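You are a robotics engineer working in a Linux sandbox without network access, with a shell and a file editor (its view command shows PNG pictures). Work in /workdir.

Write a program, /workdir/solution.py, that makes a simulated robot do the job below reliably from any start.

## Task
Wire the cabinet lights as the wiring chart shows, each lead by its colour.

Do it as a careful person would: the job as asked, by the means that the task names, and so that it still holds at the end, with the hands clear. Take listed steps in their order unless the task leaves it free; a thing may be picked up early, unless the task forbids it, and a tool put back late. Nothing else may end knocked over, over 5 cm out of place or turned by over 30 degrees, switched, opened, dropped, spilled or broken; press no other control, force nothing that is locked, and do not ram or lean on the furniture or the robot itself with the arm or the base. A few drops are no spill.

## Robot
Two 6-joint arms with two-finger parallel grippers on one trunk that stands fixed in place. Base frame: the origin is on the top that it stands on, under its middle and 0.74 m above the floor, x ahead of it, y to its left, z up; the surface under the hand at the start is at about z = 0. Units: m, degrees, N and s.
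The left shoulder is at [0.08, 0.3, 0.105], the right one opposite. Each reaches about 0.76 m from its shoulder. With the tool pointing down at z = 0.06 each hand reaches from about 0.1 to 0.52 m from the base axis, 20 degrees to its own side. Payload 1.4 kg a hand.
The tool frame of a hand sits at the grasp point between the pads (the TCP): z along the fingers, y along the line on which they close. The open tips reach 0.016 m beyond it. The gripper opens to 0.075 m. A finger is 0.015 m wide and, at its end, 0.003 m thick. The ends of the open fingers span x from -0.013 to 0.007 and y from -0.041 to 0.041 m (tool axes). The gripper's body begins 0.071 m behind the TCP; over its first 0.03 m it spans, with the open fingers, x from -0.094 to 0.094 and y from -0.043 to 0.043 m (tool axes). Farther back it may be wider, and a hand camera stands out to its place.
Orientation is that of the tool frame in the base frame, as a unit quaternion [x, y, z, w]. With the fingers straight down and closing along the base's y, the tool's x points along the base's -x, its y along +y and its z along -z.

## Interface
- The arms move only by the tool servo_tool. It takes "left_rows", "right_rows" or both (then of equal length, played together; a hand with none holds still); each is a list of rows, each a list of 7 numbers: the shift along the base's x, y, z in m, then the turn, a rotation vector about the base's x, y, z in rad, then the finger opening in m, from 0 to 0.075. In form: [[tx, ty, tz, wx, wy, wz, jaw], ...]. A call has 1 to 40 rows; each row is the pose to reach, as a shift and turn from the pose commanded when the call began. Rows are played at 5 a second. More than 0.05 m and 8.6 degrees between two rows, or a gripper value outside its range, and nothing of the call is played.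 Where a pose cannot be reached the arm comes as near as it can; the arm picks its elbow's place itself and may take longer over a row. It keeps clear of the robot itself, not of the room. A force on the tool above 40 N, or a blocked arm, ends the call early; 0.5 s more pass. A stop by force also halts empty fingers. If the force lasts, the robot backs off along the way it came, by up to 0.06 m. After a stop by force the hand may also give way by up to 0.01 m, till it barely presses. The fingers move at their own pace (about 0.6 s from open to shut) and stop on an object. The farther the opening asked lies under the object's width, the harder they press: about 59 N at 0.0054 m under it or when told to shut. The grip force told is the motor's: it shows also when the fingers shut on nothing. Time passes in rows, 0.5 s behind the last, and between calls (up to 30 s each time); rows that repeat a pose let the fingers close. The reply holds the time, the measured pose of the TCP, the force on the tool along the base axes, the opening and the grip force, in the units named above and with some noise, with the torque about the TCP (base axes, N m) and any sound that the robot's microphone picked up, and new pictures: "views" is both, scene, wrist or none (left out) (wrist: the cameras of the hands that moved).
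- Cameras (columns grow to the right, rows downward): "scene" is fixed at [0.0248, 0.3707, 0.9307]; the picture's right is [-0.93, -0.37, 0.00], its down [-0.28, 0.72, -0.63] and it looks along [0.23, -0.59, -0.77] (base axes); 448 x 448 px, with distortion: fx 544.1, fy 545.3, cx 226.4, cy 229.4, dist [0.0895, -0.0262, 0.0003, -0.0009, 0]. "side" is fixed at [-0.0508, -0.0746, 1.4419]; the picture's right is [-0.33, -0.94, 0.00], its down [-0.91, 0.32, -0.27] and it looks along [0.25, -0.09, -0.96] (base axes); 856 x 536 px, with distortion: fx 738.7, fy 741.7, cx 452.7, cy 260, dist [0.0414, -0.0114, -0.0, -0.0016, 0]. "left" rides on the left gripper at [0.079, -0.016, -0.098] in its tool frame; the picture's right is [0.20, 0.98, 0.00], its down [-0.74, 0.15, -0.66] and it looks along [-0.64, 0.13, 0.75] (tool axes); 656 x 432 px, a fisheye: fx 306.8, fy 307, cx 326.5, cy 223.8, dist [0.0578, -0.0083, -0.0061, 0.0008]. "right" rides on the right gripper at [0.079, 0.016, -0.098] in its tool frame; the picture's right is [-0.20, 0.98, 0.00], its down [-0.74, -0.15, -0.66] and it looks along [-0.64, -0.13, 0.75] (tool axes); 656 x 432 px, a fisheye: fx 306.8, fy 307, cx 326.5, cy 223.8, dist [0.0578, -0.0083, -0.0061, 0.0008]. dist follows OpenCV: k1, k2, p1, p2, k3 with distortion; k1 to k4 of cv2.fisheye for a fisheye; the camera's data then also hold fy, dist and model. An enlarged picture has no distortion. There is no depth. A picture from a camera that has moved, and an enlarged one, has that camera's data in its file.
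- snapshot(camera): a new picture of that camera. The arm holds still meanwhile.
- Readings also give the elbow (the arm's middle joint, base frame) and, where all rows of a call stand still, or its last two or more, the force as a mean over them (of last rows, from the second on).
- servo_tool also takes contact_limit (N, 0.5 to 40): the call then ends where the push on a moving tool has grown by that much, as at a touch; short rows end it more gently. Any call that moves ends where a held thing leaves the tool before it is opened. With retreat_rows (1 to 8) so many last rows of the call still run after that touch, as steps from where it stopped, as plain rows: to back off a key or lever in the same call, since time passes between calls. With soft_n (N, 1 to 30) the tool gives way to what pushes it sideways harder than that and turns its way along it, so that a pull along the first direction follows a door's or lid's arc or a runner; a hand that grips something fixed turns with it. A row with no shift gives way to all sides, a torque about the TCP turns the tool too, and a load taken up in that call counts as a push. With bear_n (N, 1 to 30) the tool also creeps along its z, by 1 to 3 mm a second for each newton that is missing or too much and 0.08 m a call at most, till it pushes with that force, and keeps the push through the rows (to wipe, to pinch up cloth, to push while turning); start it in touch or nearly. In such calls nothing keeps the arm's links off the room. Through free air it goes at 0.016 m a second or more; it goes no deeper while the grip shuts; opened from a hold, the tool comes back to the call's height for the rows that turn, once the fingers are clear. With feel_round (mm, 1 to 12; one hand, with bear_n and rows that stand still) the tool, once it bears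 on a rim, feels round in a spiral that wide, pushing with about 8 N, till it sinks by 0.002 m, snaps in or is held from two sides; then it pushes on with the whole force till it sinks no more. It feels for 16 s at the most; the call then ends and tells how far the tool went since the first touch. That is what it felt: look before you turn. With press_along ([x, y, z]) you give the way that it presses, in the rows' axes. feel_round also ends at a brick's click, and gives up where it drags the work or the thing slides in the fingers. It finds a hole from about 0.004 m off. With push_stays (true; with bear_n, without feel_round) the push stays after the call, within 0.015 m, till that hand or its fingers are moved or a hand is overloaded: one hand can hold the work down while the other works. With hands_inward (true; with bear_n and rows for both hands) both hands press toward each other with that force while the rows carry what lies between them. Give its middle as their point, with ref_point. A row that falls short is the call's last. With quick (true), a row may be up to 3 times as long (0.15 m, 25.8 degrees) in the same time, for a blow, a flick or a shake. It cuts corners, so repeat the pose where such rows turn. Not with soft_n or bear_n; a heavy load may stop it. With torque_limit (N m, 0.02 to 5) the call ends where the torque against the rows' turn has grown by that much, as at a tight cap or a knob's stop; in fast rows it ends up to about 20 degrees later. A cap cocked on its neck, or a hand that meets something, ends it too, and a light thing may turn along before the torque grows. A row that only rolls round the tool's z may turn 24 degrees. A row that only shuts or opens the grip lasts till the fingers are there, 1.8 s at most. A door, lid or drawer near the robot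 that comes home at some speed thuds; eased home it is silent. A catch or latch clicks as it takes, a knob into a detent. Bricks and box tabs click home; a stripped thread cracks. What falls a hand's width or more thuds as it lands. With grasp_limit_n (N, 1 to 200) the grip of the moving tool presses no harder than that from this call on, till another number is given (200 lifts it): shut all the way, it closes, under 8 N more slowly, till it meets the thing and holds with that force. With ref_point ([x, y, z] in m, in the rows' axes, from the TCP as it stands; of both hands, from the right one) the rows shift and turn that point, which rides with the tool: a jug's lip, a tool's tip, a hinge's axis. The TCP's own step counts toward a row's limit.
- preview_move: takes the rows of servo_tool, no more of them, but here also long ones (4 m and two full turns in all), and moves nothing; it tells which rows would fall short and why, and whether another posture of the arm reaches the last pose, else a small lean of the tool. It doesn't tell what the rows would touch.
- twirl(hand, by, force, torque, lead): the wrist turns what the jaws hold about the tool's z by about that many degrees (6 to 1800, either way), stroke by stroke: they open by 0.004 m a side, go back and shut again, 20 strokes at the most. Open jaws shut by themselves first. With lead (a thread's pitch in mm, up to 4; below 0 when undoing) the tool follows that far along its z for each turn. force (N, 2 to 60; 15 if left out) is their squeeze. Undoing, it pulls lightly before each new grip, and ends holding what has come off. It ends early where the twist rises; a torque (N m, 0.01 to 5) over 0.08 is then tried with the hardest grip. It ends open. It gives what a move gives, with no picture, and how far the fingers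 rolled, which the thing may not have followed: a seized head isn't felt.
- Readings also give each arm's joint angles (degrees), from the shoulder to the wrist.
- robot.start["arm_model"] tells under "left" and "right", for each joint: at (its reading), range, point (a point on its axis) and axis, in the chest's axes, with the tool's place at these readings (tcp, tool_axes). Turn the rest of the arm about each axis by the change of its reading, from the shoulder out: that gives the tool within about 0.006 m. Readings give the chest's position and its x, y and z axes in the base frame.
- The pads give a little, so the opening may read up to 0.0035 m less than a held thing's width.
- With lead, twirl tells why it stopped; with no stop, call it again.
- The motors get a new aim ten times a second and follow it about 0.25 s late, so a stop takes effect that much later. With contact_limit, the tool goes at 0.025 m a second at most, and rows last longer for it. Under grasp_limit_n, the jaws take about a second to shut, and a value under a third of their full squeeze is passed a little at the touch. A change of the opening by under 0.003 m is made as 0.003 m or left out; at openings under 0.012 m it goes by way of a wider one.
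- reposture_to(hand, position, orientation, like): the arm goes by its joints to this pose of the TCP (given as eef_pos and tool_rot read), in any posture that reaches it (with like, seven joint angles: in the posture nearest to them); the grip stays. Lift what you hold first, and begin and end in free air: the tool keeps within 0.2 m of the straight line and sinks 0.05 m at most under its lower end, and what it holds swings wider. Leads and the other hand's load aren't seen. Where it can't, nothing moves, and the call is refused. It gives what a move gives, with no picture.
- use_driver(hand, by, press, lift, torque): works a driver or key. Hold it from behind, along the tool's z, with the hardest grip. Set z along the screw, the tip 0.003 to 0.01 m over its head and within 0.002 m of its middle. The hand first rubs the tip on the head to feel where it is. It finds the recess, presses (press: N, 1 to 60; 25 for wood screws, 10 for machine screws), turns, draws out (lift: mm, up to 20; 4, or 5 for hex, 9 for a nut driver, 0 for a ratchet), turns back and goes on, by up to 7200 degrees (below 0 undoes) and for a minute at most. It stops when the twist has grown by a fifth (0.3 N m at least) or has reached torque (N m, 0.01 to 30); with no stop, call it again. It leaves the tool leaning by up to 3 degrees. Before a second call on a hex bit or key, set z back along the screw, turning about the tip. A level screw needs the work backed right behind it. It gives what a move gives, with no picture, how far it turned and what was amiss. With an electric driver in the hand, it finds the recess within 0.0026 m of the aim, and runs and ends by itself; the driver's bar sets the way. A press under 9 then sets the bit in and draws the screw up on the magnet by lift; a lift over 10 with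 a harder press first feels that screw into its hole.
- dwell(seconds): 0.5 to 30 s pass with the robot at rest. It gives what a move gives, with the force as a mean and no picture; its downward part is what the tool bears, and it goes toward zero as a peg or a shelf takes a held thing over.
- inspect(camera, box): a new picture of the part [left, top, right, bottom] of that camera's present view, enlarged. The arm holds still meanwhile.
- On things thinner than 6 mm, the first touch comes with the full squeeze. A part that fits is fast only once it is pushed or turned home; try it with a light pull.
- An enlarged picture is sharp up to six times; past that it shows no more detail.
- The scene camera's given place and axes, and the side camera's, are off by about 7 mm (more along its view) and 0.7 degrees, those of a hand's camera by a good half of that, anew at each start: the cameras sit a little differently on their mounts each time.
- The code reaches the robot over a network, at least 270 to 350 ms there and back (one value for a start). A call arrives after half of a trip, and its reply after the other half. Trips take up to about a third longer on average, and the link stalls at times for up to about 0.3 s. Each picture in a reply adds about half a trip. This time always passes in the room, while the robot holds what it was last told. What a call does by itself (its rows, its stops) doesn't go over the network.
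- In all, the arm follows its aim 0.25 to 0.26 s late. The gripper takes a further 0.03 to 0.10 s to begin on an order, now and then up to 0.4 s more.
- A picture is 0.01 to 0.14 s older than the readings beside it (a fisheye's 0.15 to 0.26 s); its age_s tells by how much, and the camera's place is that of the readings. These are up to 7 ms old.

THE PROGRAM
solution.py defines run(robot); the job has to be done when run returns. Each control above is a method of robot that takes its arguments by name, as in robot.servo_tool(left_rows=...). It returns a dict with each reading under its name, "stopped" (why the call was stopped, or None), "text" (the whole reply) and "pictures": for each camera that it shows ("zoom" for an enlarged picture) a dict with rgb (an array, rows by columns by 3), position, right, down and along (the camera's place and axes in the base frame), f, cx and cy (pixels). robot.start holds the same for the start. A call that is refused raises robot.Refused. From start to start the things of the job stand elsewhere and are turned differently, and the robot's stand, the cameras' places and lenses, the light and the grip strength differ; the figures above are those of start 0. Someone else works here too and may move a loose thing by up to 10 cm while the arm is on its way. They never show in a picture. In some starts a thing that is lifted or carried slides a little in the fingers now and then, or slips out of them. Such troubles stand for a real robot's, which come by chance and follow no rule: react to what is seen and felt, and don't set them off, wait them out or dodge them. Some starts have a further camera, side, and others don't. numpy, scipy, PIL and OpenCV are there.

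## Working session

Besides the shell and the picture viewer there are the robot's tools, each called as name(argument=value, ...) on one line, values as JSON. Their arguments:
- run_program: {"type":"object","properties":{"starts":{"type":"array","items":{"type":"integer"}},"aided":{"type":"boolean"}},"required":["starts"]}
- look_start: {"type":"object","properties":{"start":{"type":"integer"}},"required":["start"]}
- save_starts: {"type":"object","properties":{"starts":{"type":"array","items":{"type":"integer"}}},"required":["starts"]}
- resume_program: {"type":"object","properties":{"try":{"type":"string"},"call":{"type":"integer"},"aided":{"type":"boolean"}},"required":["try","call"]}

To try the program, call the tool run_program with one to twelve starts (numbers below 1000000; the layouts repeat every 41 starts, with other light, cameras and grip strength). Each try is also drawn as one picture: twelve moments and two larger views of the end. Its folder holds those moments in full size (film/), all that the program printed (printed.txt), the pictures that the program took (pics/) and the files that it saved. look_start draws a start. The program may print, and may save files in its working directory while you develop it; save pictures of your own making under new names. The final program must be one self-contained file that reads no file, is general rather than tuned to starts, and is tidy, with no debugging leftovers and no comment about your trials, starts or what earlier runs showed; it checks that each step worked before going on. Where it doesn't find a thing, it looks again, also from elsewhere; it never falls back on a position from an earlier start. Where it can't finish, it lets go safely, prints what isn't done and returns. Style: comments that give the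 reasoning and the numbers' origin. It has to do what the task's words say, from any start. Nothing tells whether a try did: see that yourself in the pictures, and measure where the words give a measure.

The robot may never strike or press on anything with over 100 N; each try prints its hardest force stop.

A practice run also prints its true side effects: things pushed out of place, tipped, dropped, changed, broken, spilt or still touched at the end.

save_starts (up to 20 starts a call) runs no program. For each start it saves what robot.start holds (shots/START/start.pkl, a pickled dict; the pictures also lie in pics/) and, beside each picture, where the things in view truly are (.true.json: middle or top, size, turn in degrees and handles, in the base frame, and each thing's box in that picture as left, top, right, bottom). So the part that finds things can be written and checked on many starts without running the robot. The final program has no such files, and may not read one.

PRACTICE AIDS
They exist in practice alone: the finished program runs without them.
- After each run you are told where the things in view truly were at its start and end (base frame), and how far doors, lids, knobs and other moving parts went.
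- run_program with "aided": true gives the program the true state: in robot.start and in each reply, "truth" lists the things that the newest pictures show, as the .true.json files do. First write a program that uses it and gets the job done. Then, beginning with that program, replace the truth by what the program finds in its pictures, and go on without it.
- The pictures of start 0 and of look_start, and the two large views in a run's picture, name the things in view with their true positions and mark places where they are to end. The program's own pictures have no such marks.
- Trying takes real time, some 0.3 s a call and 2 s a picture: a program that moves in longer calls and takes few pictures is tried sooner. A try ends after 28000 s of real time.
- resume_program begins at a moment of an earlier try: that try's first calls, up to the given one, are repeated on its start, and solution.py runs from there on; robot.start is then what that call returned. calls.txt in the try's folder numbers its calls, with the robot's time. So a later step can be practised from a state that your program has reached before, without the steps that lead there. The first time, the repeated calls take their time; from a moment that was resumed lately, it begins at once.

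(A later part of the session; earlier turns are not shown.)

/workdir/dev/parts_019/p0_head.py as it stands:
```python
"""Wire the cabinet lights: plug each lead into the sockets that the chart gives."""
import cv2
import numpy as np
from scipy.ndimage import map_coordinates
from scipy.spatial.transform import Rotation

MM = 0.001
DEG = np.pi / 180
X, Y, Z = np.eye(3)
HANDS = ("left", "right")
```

```bash
cd /workdir; wc -l parts/*.py dev/dbg.py dev/full.py; cat dev/build.sh; cat parts/p0_head.py parts/p1_geom.py
```

```text
   14 parts/p0_head.py
  153 parts/p1_geom.py
  175 parts/p2a_calib.py
   82 parts/p2b_fit.py
  129 parts/p3_rail.py
  215 parts/p4_plug.py
  215 parts/p6_arm.py
   70 parts/p7_grip.py
  180 parts/p8_bench.py
  418 parts/p9_job.py
   34 dev/dbg.py
   24 dev/full.py
 1709 total
#!/bin/bash
cd /workdir; cat parts/p*.py > dev/S.py; cat dev/S.py dev/dbg.py "$@" > solution.py
"""Wire the cabinet lights: plug each lead into the sockets that the chart gives."""
from collections import namedtuple
from itertools import product

import cv2
import numpy as np
from scipy.ndimage import map_coordinates
from scipy.spatial.transform import Rotation

MM = 0.001
DEG = np.pi / 180
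X, Y, Z = np.eye(3)
HANDS = ("left", "right")


# ---------------------------------------------------------------------------
# Poses and cameras
# ---------------------------------------------------------------------------

def rot(vector):
    return cv2.Rodrigues(np.asarray(vector, float))[0]


def rotvec(matrix):
    return Rotation.from_matrix(matrix).as_rotvec()


def unit(v):
    return v / np.maximum(np.linalg.norm(v, axis=-1, keepdims=True), 1e-12)


def dot(a, b):
    return (a * b).sum(-1)


def wrap(angle):
    return (angle + np.pi) % (2 * np.pi) - np.pi


def filled(corners, count):
    """So many points on the line from each of these corners to each other one."""
    share = np.linspace(0, 1, count)[:, None, None, None]
    return (corners[:, None] * share + corners[None] * (1 - share)).reshape(-1, 3)


class Pose:
    """A place t and axes R (as columns)."""

    def __init__(self, t, R):
        self.t, self.R = np.asarray(t, float), np.asarray(R, float)

    def __matmul__(self, other):
        return Pose(self.t + self.R @ other.t, self.R @ other.R)

    def __call__(self, points):
        return np.asarray(points, float) @ self.R.T + self.t

    def inverse(self):
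        return Pose(-self.R.T @ self.t, self.R.T)

    def moved(self, step, pivot=None):
        """Shifted by step[:3] and turned by step[3:] about the pivot."""
        pivot = self.t if pivot is None else pivot
        turn = rot(step[3:])
        return Pose(pivot + turn @ (self.t - pivot) + step[:3], turn @ self.R)

    def shifted(self, shift):
        return Pose(self.t + shift, self.R)

    def step_to(self, other):
        return np.r_[other.t - self.t, rotvec(other.R @ self.R.T)]


def tool_axes(heading, lean):
    """Fingers down, leaning forward by lean, with the hand's camera looking along heading."""
    return rot(Z * heading) @ rot(-Y * lean) @ np.diag([-1.0, 1.0, -1.0])


def heading_of(pose):
    """Where a hand or a plug faces: at right angles to its y axis."""
    return np.arctan2(-pose.R[0, 1], pose.R[1, 1])


class Picture:
    """A picture with its lens. pose starts as the camera's read place in the base frame."""

    def __init__(self, data):
        self.rgb = data["rgb"]
        axes = np.array([data["right"], data["down"], data["along"]], float).T
        self.pose = Pose(data["position"], Rotation.from_matrix(axes).as_matrix())
        self.f = np.array([data["f"], data.get("fy", data["f"])], float)
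        self.centre = np.array([data["cx"], data["cy"]], float)
        self.fisheye = data.get("model") == "fisheye"
        self.dist = np.array(data["dist"], float) if self.fisheye else None
        # Logarithms make edges independent of exposure; blue against red tells the mat from all else.
        log = np.log(cv2.GaussianBlur(self.rgb.astype(np.float32), (0, 0), 0.7) + 12)
        self.light, self.blue = log.mean(2), log[..., 2] - log[..., 0]
        self.usable = np.zeros(self.rgb.shape[:2], np.uint8)
        self.usable[4:-4, 4:-4] = 1
        if self.fisheye:  # its image circle ends 1.14 f from the middle
            v, u = np.indices(self.usable.shape)
            self.usable[np.hypot(u - self.centre[0], v - self.centre[1]) > 1.11 * self.f[0]] = 0

    def _bend(self, angle):
        k, a2 = self.dist, angle * angle
        return 1 + a2 * (k[0] + a2 * (k[1] + a2 * (k[2] + a2 * k[3])))

    def project(self, points):
        p = (np.asarray(points, float) - self.pose.t) @ self.pose.R
        if self.fisheye:
            r = np.hypot(p[..., 0], p[..., 1]) + 1e-12
            angle = np.minimum(np.arctan2(r, p[..., 2]), 1.5)
            return p[..., :2] * (angle * self._bend(angle) / r)[..., None] * self.f + self.centre
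        return p[..., :2] / np.maximum(p[..., 2:], 1e-3) * self.f + self.centre

    def ray(self, pixels):
        p = (np.asarray(pixels, float) - self.centre) / self.f
        if self.fisheye:
            r = np.linalg.norm(p, axis=-1, keepdims=True) + 1e-12
            angle = r
            for _ in range(10):
                angle = r / self._bend(angle)
            p = np.concatenate([p * np.sin(angle) / r, np.cos(angle)], -1)
        else:
            p = unit(np.concatenate([p, np.ones_like(p[..., :1])], -1))
        return p @ self.pose.R.T

    def sees(self, pixels):
        return sample(self.usable, pixels, order=0) > 0

    def blank_out(self, corners, margin):
        """Marks the convex solid with these corners as unusable, and margin (rad) round it."""
        hull = cv2.convexHull(np.clip(self.project(filled(corners, 5)), -4000, 4000).astype(np.int32))
        cv2.fillConvexPoly(self.usable, hull, 0)
        cv2.polylines(self.usable, [hull], True, 0, int(2 * margin * self.f[0]) + 1)


def sample(image, pixels, order=1):
    return map_coordinates(image, [pixels[..., 1], pixels[..., 0]], order=order, mode="constant")


def normals(picture, points, along, outward):
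    """Pixels of outline points, and there the unit directions along and out of the outline."""
    pixels = picture.project(points)
    tangent = unit(picture.project(points + 1e-4 * along) - pixels)
    normal = tangent[..., ::-1] * [1, -1]
    side = np.sign(dot(picture.project(points + 1e-4 * outward) - pixels, normal))
    return pixels, tangent, normal * side[..., None]


def slopes(image, pixels, tangent, normal, offsets):
    """The image's rise over 1.5 px across an outline, at these offsets from it."""
    across = np.r_[offsets[0] - 0.75 + 0.5 * np.arange(len(offsets) + 3)]
    line = pixels[:, None] + across[None, :, None] * normal[:, None]
    profile = sum(sample(image, line + k * tangent[:, None]) for k in (-1, 0, 1)) / 3
    return profile[:, 3:] - profile[:, :-3]


def peaks(response, offsets):
    """Per row, the offset and the height of the highest true peak."""
    inner = response[:, 1:-1]
    inner = np.where((inner >= response[:, :-2]) & (inner >= response[:, 2:]), inner, 0)
    row, column = np.arange(len(response)), inner.argmax(1) + 1
    before, height, after = (response[row, column + k] for k in (-1, 0, 1))
    shift = 0.25 * (before - after) / np.minimum(before - 2 * height + after, -1e-9)
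    return offsets[column] + np.clip(shift, -0.25, 0.25), inner.max(1)
```

```bash
cd /workdir; cat parts/p6_arm.py
```

```text
# ---------------------------------------------------------------------------
# Moving and looking
# ---------------------------------------------------------------------------

class Setback(Exception):
    """A step that did not work. The job lets go, takes stock and goes on."""


def joint_turns(jacobian, step):
    """The joint turns that make a small step of the tool."""
    weight = np.array([1, 1, 1, 0.2, 0.2, 0.2])
    jacobian = weight[:, None] * jacobian
    return np.linalg.solve(jacobian.T @ jacobian + 1e-6 * np.eye(6), jacobian.T @ (weight * step))


class Arm:
    """One arm. Poses given to it and by it are true ones in the rail's frame."""

    # Each joint is a spring with friction. The stiffness (N m/rad) is the read torque over the
    # joint's lag; the slack is a little less than the lag that it keeps at the end of a free move.
    STIFFNESS = np.array([240, 240, 240, 20, 10, 10])
    SLACK = np.array([0.05, 0.23, 0.2, 0.5, 0.42, 0.47]) * DEG

    def __init__(self, robot, calibration, hand):
        self.robot, self.calibration, self.hand = robot, calibration, hand
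        self.chain = calibration.chains[hand]
        self.note(robot.start)
        self.aim = self.read  # the pose last commanded, from which rows count
        self.jaw = self.opening
        self.play = np.zeros(6)  # what the last look showed beyond the calibration
        self.heard = ""

    def call(self, control, **arguments):
        try:
            reply = getattr(self.robot, control)(**arguments)
        except self.robot.Refused as refusal:
            raise Setback(f"the robot refused a step: {refusal}") from refusal
        self.heard += f" {reply.get('heard', '')}"
        extra = [l for l in reply["text"].split("\n") if not l.startswith(("time", "left", "right", "chest"))]  #D
        if extra and (control == "servo_tool" or reply.get("heard")): print("  text", self.robot.n, " | ".join(extra)[:200])  #D
        return reply

    def note(self, reply):
        self.read = read_pose(reply, self.hand)
        self.angles = np.array(reply[self.hand + "_joint angles"])[Chain.JOINTS] * DEG
        self.opening = reply[self.hand + "_grip_width"]

    def pose(self):
        return self.calibration.true_pose(self.hand, self.read, self.angles)[0].moved(self.play)

    def shoulder(self):
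        return self.calibration.rail().inverse()(self.chain.points[0])

    def reaches(self, *targets, spare=4 * DEG):
        """Whether the poses are in reach, with every joint that far from its stops."""
        angles = None
        for target in targets:
            _, angles, reached = self.calibration.reading_for(self.hand, target, angles)
            if not reached or min((angles - self.chain.low).min(), (self.chain.high - angles).min()) < spare:
                return False
        return True

    def stays_clear(self, *targets):
        """Whether the robot would go through these poses: it also knows where it is in its own way."""
        goals = [self.calibration.reading_for(self.hand, target)[0] for target in targets]
        rows = [[*map(float, self.aim.step_to(goal)), self.jaw] for goal in goals]
        text = self.call("preview_move", **{self.hand + "_rows": rows})["text"]
        if "every row is in reach" not in text: print("  preview", self.robot.n, text[:160].replace("\n", " "))  #D
        return "every row is in reach" in text

    def play_rows(self, steps):
        """Plays steps (shift and turn from the commanded pose, base frame) as rows."""
        reply = self.call("servo_tool", **{self.hand + "_rows": [[*map(float, step), self.jaw] for step in steps]})
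        self.note(reply)
        self.aim = self.read if reply["stopped"] else self.aim.moved(steps[-1])
        if reply["stopped"]:
            raise Setback(f"the {self.hand} arm was stopped: {reply['stopped']}")

    def mend_aim(self):
        """The commanded pose is never told, and counting steps drifts; but in free air it is within the slack."""
        jacobian = self.chain.forward(self.angles)[2]
        lag = joint_turns(jacobian, self.read.step_to(self.aim))
        self.aim = self.read.moved(jacobian @ np.clip(lag, -self.SLACK, self.SLACK))

    def move(self, *targets, pace=0.035):
        """Goes through the poses in free air, on straight lines; pace is m a row."""
        goals, angles = [], self.angles
        for target in targets:
            goal, angles, _ = self.calibration.reading_for(self.hand, target, angles)
            goals.append(goal)
        self.play = np.zeros(6)
        for _ in range(2):
            poses = self.path(goals, pace)
            while poses:
                steps = [self.aim.step_to(pose) for pose in poses[:40]]
                far = [i for i, step in enumerate(steps) if np.linalg.norm(step[3:]) > 2.5]  # no half turn in one call
                steps = steps[:far[0]] if far else steps
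                self.play_rows(steps)
                poses = poses[len(steps):]
            self.mend_aim()
            goals, miss = goals[-1:], self.read.step_to(goals[-1])
            if np.linalg.norm(miss[:3]) < 7 * MM and np.linalg.norm(miss[3:]) < 3 * DEG:  # twice the slack
                return
            print("  missed", self.robot.n, mm(miss[:3]), dg(miss[3:]))  #D
        raise Setback(f"the {self.hand} arm did not get there")

    def path(self, goals, pace):
        """Readings along the way to these readings, easing into and out of each leg."""
        poses, last = [], self.aim
        for goal in goals:
            # The heading turns the way that the wrist allows: never past the robot's own shoulder.
            before, after = self.facing(last), self.facing(goal)
            tilt = rotvec(rot(Z * (before - after)) @ goal.R @ last.R.T)
            turn = abs(after - before) + np.linalg.norm(tilt)
            rows = int(np.ceil(1.25 * max(np.linalg.norm(goal.t - last.t) / pace, turn / (6 * DEG)) + 0.5))
            for share in np.arange(1, rows + 1) / rows:
                share -= 0.25 * np.sin(2 * np.pi * share) / (2 * np.pi)
                R = rot(Z * (after - before) * share) @ rot(tilt * share) @ last.R
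                poses.append(Pose(last.t + share * (goal.t - last.t), R))
            last = goal
        return poses + [last] * 2  # rows at rest, so that a picture taken next is not of the way there

    def facing(self, read):
        """A reading's heading, within half a turn of the way from the shoulder to it."""
        outward = np.arctan2(*(read.t - self.chain.points[0])[1::-1])
        return outward + wrap(heading_of(read) - outward)

    def guide(self, *targets, push=np.zeros(3), point=np.zeros(3), rows=2):
        """Goes through near poses while pushing (N) with a point of the tool.

        Each joint is told to go past its goal by its slack and by what it will yield under the
        push. Pushing by a plain shift would instead bend the soft wrist back and tilt the hand.
        """
        rail, here, steps = self.calibration.rail().R, self.pose(), [np.zeros(6)]
        tool, _, jacobian = self.chain.forward(self.angles)
        load = jacobian.T @ np.r_[rail @ push, np.cross(tool.R @ point, rail @ push)]
        last = np.zeros(6)
        for target in targets:
            step = (here.step_to(target).reshape(2, 3) @ rail.T).ravel()
            turns = joint_turns(jacobian, step)
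            beyond = np.clip(3 * (turns - last), -self.SLACK, self.SLACK) + load / self.STIFFNESS
            begin, end = steps[-1], self.aim.step_to(self.read.moved(step + jacobian @ beyond))
            count = int(max(rows, np.linalg.norm((end - begin)[:3]) / 0.01, np.linalg.norm((end - begin)[3:]) / 0.07))
            steps += [begin + (end - begin) * (i + 1) / count for i in range(count)]
            last = turns
        self.play_rows(steps[1:] + steps[-1:] * 2)

    def settle(self, target, point, within):
        """Brings a point of the tool to where it is at the near target, within so much along each axis."""
        for count in range(6):
            pose = self.pose()
            shift, turn = target(point) - pose(point), pose.step_to(target)[3:]
            turn = turn * (np.linalg.norm(turn) > 1.2 * DEG)  # a smaller one is within the wrist's slack
            if count == 5 or (np.all(np.abs(shift) < within) and not turn.any()):
                break
            self.guide(pose.moved(np.r_[shift, turn], pose(point)), rows=1 + int(np.linalg.norm(shift) / (3 * MM)))
        print("  settle", count, mm(shift), dg(pose.step_to(target)[3:]))  #D
        if np.linalg.norm(shift) > 3.5 * MM:
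            raise Setback(f"something is in the {self.hand} hand's way")

    def set_jaw(self, opening):
        self.jaw = opening
        self.play_rows([np.zeros(6)])

    def take(self, about=None, size=None):
        """A new picture: the whole view, or size pixels of it round a point in the tool's frame, enlarged."""
        if about is None:
            picture = Picture(self.call("snapshot", camera=self.hand)["pictures"][self.hand])
        else:
            wide = Picture(self.robot.start["pictures"][self.hand])
            wide.pose = self.calibration.mount(self.hand)
            limit = np.array(wide.rgb.shape[1::-1]) - size / 2
            middle = np.clip(wide.project(about), size / 2, limit)
            box = [int(round(v)) for v in (*(middle - size / 2), *(middle + size / 2))]
            picture = Picture(self.call("inspect", camera=self.hand, box=box)["pictures"]["zoom"])
        self.read = picture.pose @ self.calibration.mounts[self.hand].inverse()
        picture.n = self.robot.n  #D
        return picture

    def sight(self, pictures, play):
        """Places pictures from this pose by the rail in them. Gives what the calibration can learn from, or None."""
        calibration = self.calibration
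        tool, effect = calibration.true_pose(self.hand, self.read, self.angles)
        camera = tool @ calibration.mount(self.hand)
        part = calibration.part[self.hand].start + 12
        margin = 0.015 + 12 * np.sqrt(calibration.spread[part + 1, part + 1])  # wider while the mount is unsure
        for picture in pictures:
            picture.pose = camera
            blank_out_hand(picture, tool, self.opening, margin)
        prior = effect @ calibration.spread @ effect.T + np.diag(play ** 2)
        step, posterior, agreement = fit_outline(RAIL, pictures, camera, tool.t, prior)
        # True fits agree with 0.65 to 0.95 of the outline; fits on the wrong edges stay under 0.45.
        seen = agreement > 0.5 and step @ np.linalg.solve(prior, step) < 60
        if not seen: print("  UNSEEN", self.robot.n, self.hand, round(agreement, 2), round(step @ np.linalg.solve(prior, step), 1))  #D
        for picture in pictures:
            picture.pose = camera.moved(step, tool.t) if seen else camera
        return (effect, prior, step, posterior) if seen else None

    def locate(self, *pictures):
        """Places pictures from this pose by the rail in them, and learns from it. True if the rail was seen."""
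        lesson = self.sight(pictures, self.calibration.PLAY)
        self.play = np.zeros(6)
        if lesson:
            self.calibration.learn(*lesson)
            self.play = self.pose().step_to(pictures[0].pose @ self.calibration.mount(self.hand).inverse())
        return bool(lesson)

    def pose_under_load(self):
        """The true pose, from a picture: under a push the links bend by 0.3 mm a newton, which no reading shows."""
        picture = self.take()
        if not self.sight([picture], np.array([3 * MM, 1.5 * MM, 1.5 * MM] + [0.7 * DEG] * 3)):
            raise Setback("the rail is not to be seen")
        return picture.pose @ self.calibration.mount(self.hand).inverse()
```

```bash
cd /workdir; cat parts/p9_job.py
```

```text
# ---------------------------------------------------------------------------
# Handling a plug
# ---------------------------------------------------------------------------

class Hands:
    """The steps with one plug: taking it, carrying it, plugging it in, letting go."""

    def __init__(self, bench):
        self.bench = bench
        self.robot = bench.robot  #D

    def pick(self, arm, sighting, grip, jaw):
        """Takes a plug off the table by its body; gives the grip as it turned out."""
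        colour, plug = sighting.colour, sighting.pose
        arm.jaw = jaw
        arm.move(at_height(plug, CARRY_HEIGHT) @ grip, plug.shifted(0.03 * Z) @ grip)
        picture = arm.take()
        arm.locate(picture)
        near, agreement = fit_plug(colour, [picture], plug, [4 * MM, 3 * MM, 0.2 * MM, 1e-4, 1 * DEG, 6 * DEG])
        print("  hover", picture.n, round(agreement, 2), mm((plug.inverse() @ near).t), dg(plug.step_to(near)[5]))  #D
        note(self.bench, "hover", arm, [picture], colour, near, plug)  #D
        if agreement < 0.4:
            raise Setback(f"the {colour} plug no longer lies there")
        plug = lying(near(PLUG_MIDDLE), heading_of(near))

        arm.move(plug.shifted(4 * MM * Z) @ grip, pace=0.012)
        pictures = [arm.take(), arm.take(grip.inverse()(PLUG_MIDDLE), 170)]
        arm.locate(*pictures)
        before = plug  #D
        plug, agreement = fit_plug(colour, pictures[::-1], plug, [2 * MM, 2 * MM, 0.15 * MM, 1e-4, 1 * DEG, 3 * DEG])
        print("  low", pictures[0].n, round(agreement, 2), mm((before.inverse() @ plug).t), dg(before.step_to(plug)[3:]))  #D
        note(self.bench, "low", arm, pictures, colour, plug)  #D
        if agreement < 0.35:
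            raise Setback(f"the {colour} plug is not between the fingers")
        arm.settle(plug @ grip, FINGER_TIP, np.array([1, 1, 0.6]) * MM)
        self.shut(arm, 0.0095, 0.0125)  # 12 mm, less what the pads give
        return centred(plug.inverse() @ arm.pose())

    def shut(self, arm, least, most):
        self.bench.forget_views()
        arm.set_jaw(0.0)
        print("  shut", arm.opening)  #D
        if not least < arm.opening < most:
            raise Setback("the fingers did not shut on what they should")

    def lift(self, arm, hold, covered):
        """The poses that raise what was just taken at a frame; from under something it is first drawn out backward."""
        pose = arm.pose()
        if covered:
            drawn = pose.shifted(-0.04 * hold.R[:, 0] + 5 * MM * Z)
            if arm.reaches(drawn, drawn.shifted(0.06 * Z)) and self.has_room(drawn, 0.012):
                return [drawn, drawn.shifted((CARRY_HEIGHT - 11 * MM) * Z)]
        return [pose.shifted((CARRY_HEIGHT - PLUG_RADIUS) * Z)]

    def has_room(self, tool, jaw):
        """Whether the hand can come down to this pose without meeting the rail or a plug in it."""
        points = tool(hand_points(jaw))
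        return not (on_rail(points, 1.5 * MM) or any(under_plug(points, socket) for socket in self.bench.filled))

    def move_aside(self, arm, sighting, hold, grip, jaw, shift):
        """Takes a lead where the frame hold lies on it, and moves it and the plug by the pose shift."""
        arm.jaw = jaw
        arm.move(hold.shifted(CARRY_HEIGHT * Z) @ grip, hold.shifted(0.035 * Z) @ grip)
        picture = arm.take()
        arm.locate(picture)
        view, offsets = TableView(picture), np.arange(-9, 10)
        lead = view.read(view.maps[sighting.colour], hold(np.c_[zone(range(-6, 7, 3), offsets), np.zeros(95)]))
        lead = lead.reshape(5, -1).mean(0)
        note(self.bench, "hover", arm, [picture], sighting.colour, sighting.pose)  #D
        print("  aside", picture.n, round(lead.max(), 2), view.read(view.seen, hold.t[None]))  #D
        if lead.max() < 0.3 and view.read(view.seen, hold.t[None])[0] > 0.5:
            raise Setback(f"the {sighting.colour} lead no longer lies there")
        hold = hold.shifted(hold.R[:, 1] * MM * (lead @ offsets) / (lead.sum() + 1))
        arm.move(hold.shifted(3 * MM * Z) @ grip, pace=0.012)
        arm.settle(hold @ grip, FINGER_TIP, np.array([2.5, 2.5, 0.8]) * MM)
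        self.shut(arm, 0.0012, 0.0125)  # the cable is 4 mm thick
        end = shift @ hold
        arm.move(*self.lift(arm, hold, True), end.shifted((CARRY_HEIGHT - PLUG_RADIUS) * Z) @ grip,
                 end.shifted(3 * MM * Z) @ grip, pace=0.025)
        self.let_go(arm)

    def let_go(self, arm):
        """Opens the fingers and lifts the hand clear."""
        if arm.jaw < JAWS[1]:
            arm.set_jaw(JAWS[1] + 3 * MM)
        pose = arm.pose()
        if pose.t[2] < 0.08:
            arm.move(Pose([pose.t[0] - 0.008, pose.t[1], 0.09], pose.R), pace=0.02)

    def put_down(self, arm):
        """Lays what the hand may hold on the mat before the rail, so that it does not fall, and lets go."""
        pose = arm.pose()
        if arm.jaw == 0 and arm.opening > 1 * MM and pose(FINGER_TIP)[2] > 0.012:
            clear = pose.shifted(X * min(-0.065 - pose.t[0], 0))
            low = clear.shifted(Z * (7 * MM - clear(FINGER_TIP)[2]))
            arm.move(clear, low, pace=0.015)
        self.let_go(arm)

    def look_in_hand(self, arm, colour, grip, strict):
        """The grip as it is now: a plug can slide and tip between the pads, but not shift or turn across them."""
        picture = arm.take(grip.inverse()(PLUG_MIDDLE), 130)
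        tool = arm.pose()
        picture.pose = tool @ self.bench.calibration.mount(arm.hand)
        blank_out_hand(picture, tool, arm.opening + 1 * MM, 0.003)
        plug, agreement = fit_plug(colour, [picture], tool @ grip.inverse(),
                                   [2.5 * MM, 0.4 * MM, 0.5 * MM, 1e-4, 4 * DEG, 0.7 * DEG])
        found = plug.inverse() @ tool
        change = grip @ tool.inverse() @ plug  #D
        print("  held", picture.n, round(agreement, 2), mm(change(PLUG_TIP) - PLUG_TIP), mm(change(PLUG_MIDDLE) - PLUG_MIDDLE), dg(rotvec(change.R)))  #D
        note(self.bench, "held", arm, [picture], colour, plug, tool @ grip.inverse())  #D
        # A plug as it was taken agrees by 0.7 or more; one that has tipped by 15 degrees, by 0.55.
        slid = np.linalg.norm(found.inverse()(PLUG_TIP) - grip.inverse()(PLUG_TIP)) > 4.5 * MM
        if strict and (agreement < 0.62 or slid):
            raise Setback(f"the {colour} plug has moved in the fingers")
        return found if agreement > 0.5 else grip

    def plug_in(self, arm, sighting, grip, jaw, socket, tow, covered, strict):
        grip = self.pick(arm, sighting, grip, jaw)
        ready = over_mat(socket, grip)
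        by_way_of = [at_height(ready, CARRY_HEIGHT).shifted(offset) @ grip for offset in tow + [np.zeros(3)]]
        arm.move(*self.lift(arm, sighting.pose, covered), *by_way_of, pace=0.025)
        for rise in np.array([0, -1.2, 1.2]) * MM:
            arm.move(ready @ grip, pace=0.015)
            grip = self.look_in_hand(arm, sighting.colour, grip, strict)
            if self.insert(arm, grip, socket, rise):
                return self.let_go(arm)
        raise Setback(f"the {sighting.colour} plug does not go into {socket}")

    def insert(self, arm, grip, socket, rise):
        """Pushes a held plug into a socket. True if it snapped home; otherwise it is drawn out again."""
        tip = grip.inverse()(PLUG_TIP)
        line = seated(socket, BARREL_LENGTH).shifted(rise * Z) @ grip  # the hand with the tip at the unit's face
        arm.move(line.shifted(-7 * MM * X), pace=0.015)
        pictures = [arm.take(), arm.take(tip, 220)]
        if not arm.locate(*pictures):
            raise Setback("the rail is not to be seen")
        note(self.bench, "near", arm, pictures, self.bench.wiring[socket], arm.pose() @ grip.inverse())  #D
        # Two steps forward take up the joints' slack the way that the push will load them.
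        arm.guide(line.shifted(-4 * MM * X))
        arm.settle(line.shifted(-1.5 * MM * X), tip, np.array([1.5, 0.45, 0.45]) * MM)
        line = arm.pose().shifted(line(tip) - arm.pose()(tip))

        def push(force, *offsets):
            depth = max(arm.pose()(tip)[0], 0) + 1 * MM
            arm.guide(*[line.shifted(np.r_[depth, np.multiply(offset, MM)]) for offset in offsets or [(0, 0)]],
                      push=force * X, point=tip)
            print("  push", self.robot.n, force, offsets, mm(arm.pose()(tip) - socket_place(socket)), dg(line.step_to(arm.pose())[3:]), held_truth(self.bench, socket))  #D

        def entered():
            push(5)
            push(11)
            true = arm.pose_under_load()(tip)
            print("  load", self.robot.n, mm(true - socket_place(socket)), mm(true - arm.pose()(tip)))  #D
            return "snap" in arm.heard or true[0] > 3 * MM

        arm.heard = arm.heard.replace("snap", "")
        try:
            if entered() or push(5, (3.5, 0), (-3.5, 0), (0, 0)) or entered():
                # It snaps at 15 to 24 N. A plug that the hand holds too high or low binds, and is rocked free.
                for force, rock in ((16, 0), (20, 0), (23, 0), (22, -1.5), (22, 1.5), (22, -3), (24, -1), (22, 3)):
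                    if "snap" in arm.heard:
                        break
                    push(force, (0, rock))
        except Setback as setback:
            print("  stop in push", setback)  #D
        home = "snap" in arm.heard
        depth = min(arm.pose()(tip)[0] - 4 * MM, 12 * MM) if home else -8 * MM  # a plug that is home is at 10 to 12
        arm.guide(line.shifted(depth * X), rows=4)
        print("  relax", self.robot.n, home, mm(arm.pose()(tip) - socket_place(socket)), held_truth(self.bench, socket))  #D
        return home


# ---------------------------------------------------------------------------
# The job
# ---------------------------------------------------------------------------

class Job:
    """Chooses the next step from what the bench shows, until every plug is in."""

    def __init__(self, robot):
        self.bench = Bench(robot)
        self.hands = Hands(self.bench)
        self.robot = robot  #D
        self.setbacks = dict.fromkeys(COLOURS, 0)
        self.made_way = dict.fromkeys(COLOURS, 0)

    # -- Which plug next ----------------------------------------------------

    def under_loop(self, plug, colour):
        """Whether a loose plug lies where this lead will hang, or hangs, when it is wired."""
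        left, right = (socket_place(socket)[1] for socket in self.bench.sockets_of(colour))
        x, y, _ = plug(PLUG_MIDDLE)
        return x > -0.175 and right - 0.03 < y < left + 0.03

    def turns(self, colour, plugs):
        """The plugs of a lead that may go in next, each with its socket, best first.

        The left plug goes to the left socket, and the one that leads the way goes first:
        any other way carries one end across the other and twists the lead into a loop.
        """
        sockets = self.bench.open_sockets(colour)
        if len(sockets) == 1 or not plugs:
            return [(plug, sockets[0]) for plug in plugs]
        middle = np.mean([socket_place(socket)[1] for socket in sockets])
        if len(plugs) == 1:
            return [(plugs[0], sockets[int(plugs[0].pose.t[1] > middle)])]
        left, right = sorted(plugs, key=lambda plug: -plug.pose(PLUG_MIDDLE)[1])
        gaps = socket_place(sockets[0])[1] - right.pose.t[1], left.pose.t[1] - socket_place(sockets[1])[1]
        order = np.argsort(gaps)[::-1]
        return [((left, right)[k], sockets[k]) for k in order if k == order[0] or gaps[k] > 0.045]

    def in_the_way(self, colour):
        """The plugs that this lead would cover though they are the next of their leads, each with its socket."""
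        found = []
        for other in set(COLOURS) - {colour}:
            turns = [turn for turn in self.turns(other, self.bench.loose(other)) if turn[0].score > SURE - 0.1]
            if turns and all(self.under_loop(plug.pose, colour) for plug, _ in turns):
                found.append(turns[0])
        return found

    def next_lead(self):
        def cost(colour):
            covered = sum(self.under_loop(plug.pose, colour) for other in set(COLOURS) - {colour}
                          for plug in self.bench.loose(other))
            return (2 * len(self.bench.open_sockets(colour)) + len(self.in_the_way(colour)) + 0.2 * covered
                    + 0.8 * self.setbacks[colour] - 1.5 * (self.made_way[colour] > 0))

        return min((colour for colour in COLOURS if self.bench.open_sockets(colour)), key=cost)

    def advance(self, colour):
        """One step with a lead: a plug into its socket, or something moved so that this can be done."""
        bench = self.bench
        plugs = bench.find(colour)
        print("plugs", self.robot.n, colour, [(round(p.score, 2), *mm(p.pose.t[:2]).round().tolist(), round(heading_of(p.pose) / DEG)) for p in plugs])  #D
        if not plugs:
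            raise Setback(f"no loose {colour} plug is to be seen")
        if len(bench.open_sockets(colour)) == 2 and self.made_way[colour] < 3:
            for blocker, _ in self.in_the_way(colour):
                bench.look_at(blocker.pose(PLUG_MIDDLE) - 0.02 * X)
            for blocker, socket in self.in_the_way(colour):
                if blocker.view in bench.views:
                    self.made_way[colour] += 1
                    if self.move_aside(blocker, socket, colour):
                        return
        turns = self.turns(colour, plugs)
        for plug, socket in turns:
            if bench.tries(plug) < 2 and self.plug_in(plug, socket, plugs):
                return
        if not any(self.move_aside(plug, socket) for plug, socket in turns):
            raise Setback(f"no hand reaches a {colour} plug")

    # -- Into the socket ----------------------------------------------------

    def ways_in(self, plug, socket):
        """The arms and grips that reach from where a plug lies into the socket, best first."""
        for lean in LEANS:
            grip = plugging_grip(lean)
            for arm in self.bench.nearest_arms(socket_place(socket)):
                if (arm.reaches(seated(socket, -0.01) @ grip, over_mat(socket, grip) @ grip)
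                        and arm.reaches(plug @ grip, at_height(plug, CARRY_HEIGHT) @ grip)):
                    yield arm, grip

    def tow(self, arm, grip, socket, others):
        """A detour past the socket that draws the lead's other plug out from under a lead that is wired."""
        bench, colour = self.bench, self.bench.wiring[socket]
        wired = [other for other in COLOURS if not bench.open_sockets(other)]
        if not any(self.under_loop(plug.pose, other) for plug in others for other in wired):
            return []
        # A towed plug trails by 0.25 m; it is to end before its own socket.
        apart = socket_place(socket) - socket_place(next(s for s in bench.sockets_of(colour) if s != socket))
        detours = [unit(apart) * trail - apart - 0.03 * X for trail in (0.25, 0.21, 0.17)]
        return [detour for detour in detours
                if arm.reaches(at_height(over_mat(socket, grip), CARRY_HEIGHT).shifted(detour) @ grip)][:1]

    def plug_in(self, sighting, socket, plugs):
        """Plugs it in from where it lies and looks whether it sits. False if it cannot be taken for that."""
        bench, plug = self.bench, sighting.pose
        middle = plug @ Pose(PLUG_MIDDLE, np.eye(3))
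        if bench.clutter(middle, PLUG_RADIUS, JAWS[0]) > CLEAN:
            bench.look_at(middle.t - 0.02 * X)
        jaws = [jaw for jaw in JAWS if bench.clutter(middle, PLUG_RADIUS, jaw) < CLEAN]
        print("  clutter", [round(float(bench.clutter(middle, PLUG_RADIUS, jaw)), 2) for jaw in JAWS])  #D
        for arm, grip in self.ways_in(plug, socket) if jaws else ():
            jaw = next((jaw for jaw in jaws if self.hands.has_room(plug @ grip, jaw)), None)
            if not jaw:
                continue
            bench.use(arm)
            if not arm.stays_clear(at_height(plug, CARRY_HEIGHT) @ grip, plug @ grip):
                continue
            others = [other for other in plugs if other is not sighting]
            covered = (any(under_plug(plug(PLUG_SHAPE), other) for other in bench.filled)
                       or bench.clutter(plug @ Pose(8 * MM * X, np.eye(3)), PLUG_RADIUS, JAWS[1]) > CLEAN)
            tow = self.tow(arm, grip, socket, others)
            print("plug in", self.robot.n, sighting.colour, mm(plug.t[:2]), socket, arm.hand, dg(np.arcsin(grip.R[0, 2])), jaw, covered, tow)  #D
            bench.failures.append(sighting)
            self.hands.plug_in(arm, sighting, grip, jaw, socket, tow, covered, self.setbacks[sighting.colour] % 3 < 2)
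            bench.failures.pop()
            bench.sightings = [one for one in bench.sightings
                               if one.colour != sighting.colour or not overlap(one.pose, plug)]
            toward = np.mean([socket_place(other)[1] for other in bench.sockets_of(sighting.colour)]) - socket_place(socket)[1]
            if bench.check(socket, toward=toward)[socket] is None:
                raise Setback(f"the {sighting.colour} plug has not stayed in {socket}")
            return True
        return False

    # -- Out of the way -----------------------------------------------------

    def holds(self, sighting):
        """Frames on the table by which the end of a lead can be taken, each with an opening; cleanest and nearest first."""
        plug = at_height(sighting.pose, 0)
        frames = [(plug.shifted(plug.R @ X * x * MM), radius * MM) for x, radius in ((-13, 6), (-22, 6), (-33, 6))]
        frames += [(frame, 2.5 * MM) for frame in sighting.view.trace(sighting.colour, sighting.pose)[2:-2:2]]
        found = [(max(self.bench.clutter(frame, radius, jaw), CLEAN / 2) + 0.005 * k + 0.01 * (jaw != JAWS[0]), frame, jaw)
                 for k, (frame, radius) in enumerate(frames) for jaw in JAWS]
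        return [(frame, jaw) for _, frame, jaw in sorted(found, key=lambda hold: hold[0])]

    def places(self, sighting, socket, keep_off):
        """Poses on the table to which a plug can be moved, best first: bare, near, and under no other lead."""
        bench, colour, plug = self.bench, sighting.colour, sighting.pose
        target, partner = socket_place(socket), next(other for other in bench.sockets_of(colour) if other != socket)
        side = np.sign(target[1] - socket_place(partner)[1])
        others = [one.pose.t for one in bench.loose(colour) if not overlap(one.pose, plug)]
        loops = [other for other in COLOURS if other == keep_off or not bench.open_sockets(other)]
        room = np.c_[zone(range(-44, 21, 4), range(-22, 23, 4)), np.zeros(204)]
        found = []
        for x in (-0.05, -0.08, -0.11, -0.14, -0.185):
            for y in np.arange(min(plug.t[1], target[1]) - 0.18, max(plug.t[1], target[1]) + 0.18, 0.02):
                for heading in np.array([0, -25, 25, -50, 50, -75, 75]) * DEG:
                    place = lying((x, y), heading)
                    if (overlap(place, plug) and abs(wrap(heading - heading_of(plug))) < 20 * DEG
                            or any(under_plug(place(PLUG_SHAPE), other) for other in bench.filled)
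                            or partner in bench.filled and np.linalg.norm(place.t - socket_place(partner)) > LEAD_LENGTH - 0.08):
                        continue
                    crossing = any(side * (y - other[1]) < 0.04 for other in others or [socket_place(partner)] * (partner in bench.filled))
                    found.append((2 * (1 - bench.bareness(place(room))) + sum(self.under_loop(place, other) for other in loops)
                                  + 0.8 * np.linalg.norm(place.t - plug.t) + 0.6 * np.linalg.norm(place.t - target)
                                  + 0.06 * abs(heading) + 0.3 * crossing, place))
        return [place for _, place in sorted(found, key=lambda pair: pair[0])]

    def move_aside(self, sighting, socket, keep_off=None):
        """Lays a plug where it can be taken for its socket, and off the place of the lead keep_off. False if it cannot."""
        bench, plug = self.bench, sighting.pose
        places = self.places(sighting, socket, keep_off)[:150]
        holds = self.holds(sighting)
        usable = {}
        skip = 2 * max(bench.tries(sighting) - 2, 0) % len(holds)  # what has failed is not tried alike again
        for hold, jaw in holds[skip:] + holds[:skip]:
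            for lean, turn, arm in product(np.array([10, 0, 22, -12, 33]) * DEG, (0, np.pi), bench.nearest_arms(hold.t)):
                grip = pinching_grip(lean, turn)
                if not (self.hands.has_room(hold @ grip, jaw) and arm.reaches(hold @ grip, hold.shifted(CARRY_HEIGHT * Z) @ grip)):
                    continue
                for k, place in enumerate(places[:40]):
                    end = place @ plug.inverse() @ hold
                    if not (self.hands.has_room(end @ grip, JAWS[0]) and arm.reaches(end @ grip, end.shifted(CARRY_HEIGHT * Z) @ grip)):
                        continue
                    if k not in usable:
                        usable[k] = any(self.ways_in(place, socket))
                    if usable[k]:
                        break
                else:
                    continue
                bench.use(arm)
                if not arm.stays_clear(*[frame.shifted(height * Z) @ grip for frame in (hold, end) for height in (CARRY_HEIGHT, 0)]):
                    continue
                print("aside", self.robot.n, sighting.colour, keep_off, mm(plug.t[:2]), "hold", mm(plug.inverse()(hold.t)[0]), jaw, arm.hand, dg(turn), dg(lean), "to", k, mm(place.t[:2]), dg(heading_of(place)))  #D
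                bench.failures.append(sighting)
                self.hands.move_aside(arm, sighting, hold, grip, jaw, place @ plug.inverse())
                bench.failures.pop()
                bench.sightings = [one._replace(pose=place) if one.colour == sighting.colour and overlap(one.pose, plug)
                                   else one for one in bench.sightings]
                return True
        return False

    # -- The whole ----------------------------------------------------------

    def recover(self):
        self.bench.forget_views()
        for arm in self.bench.working:
            for step in (self.hands.put_down, self.hands.let_go, self.hands.let_go):
                try:
                    step(arm)
                    break
                except Setback as setback:
                    print("  in recovery", setback)  #D
                    continue

    def check_all(self):
        """Looks at every socket; gives those that do not hold their plug fully home."""
        for arm in self.bench.arms:
            arm.heard = ""
        gaps = {}
        for colour in dict.fromkeys(self.bench.wiring.values()):
            gaps.update(self.bench.check(*self.bench.sockets_of(colour)))
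        return [socket for socket, gap in gaps.items() if gap is None]

    def run(self):
        bench = self.bench
        bench.find_rail()
        bench.wiring = dict(zip(SOCKETS, ("grey", "grey", "black", "black", "white", "white", "red", "red")))
        bench.survey()
        chart_pictures(self)  #D
        for _ in range(22):
            colour = None
            try:
                if len(bench.filled) == len(SOCKETS) or any("pop" in arm.heard for arm in bench.arms):
                    if not self.check_all():
                        break
                colour = self.next_lead()
                self.advance(colour)
            except Setback as setback:
                print("SETBACK", self.robot.n, setback)  #D
                if colour:
                    self.setbacks[colour] += 1
                self.recover()
        for arm in bench.working:
            bench.park(arm)
```

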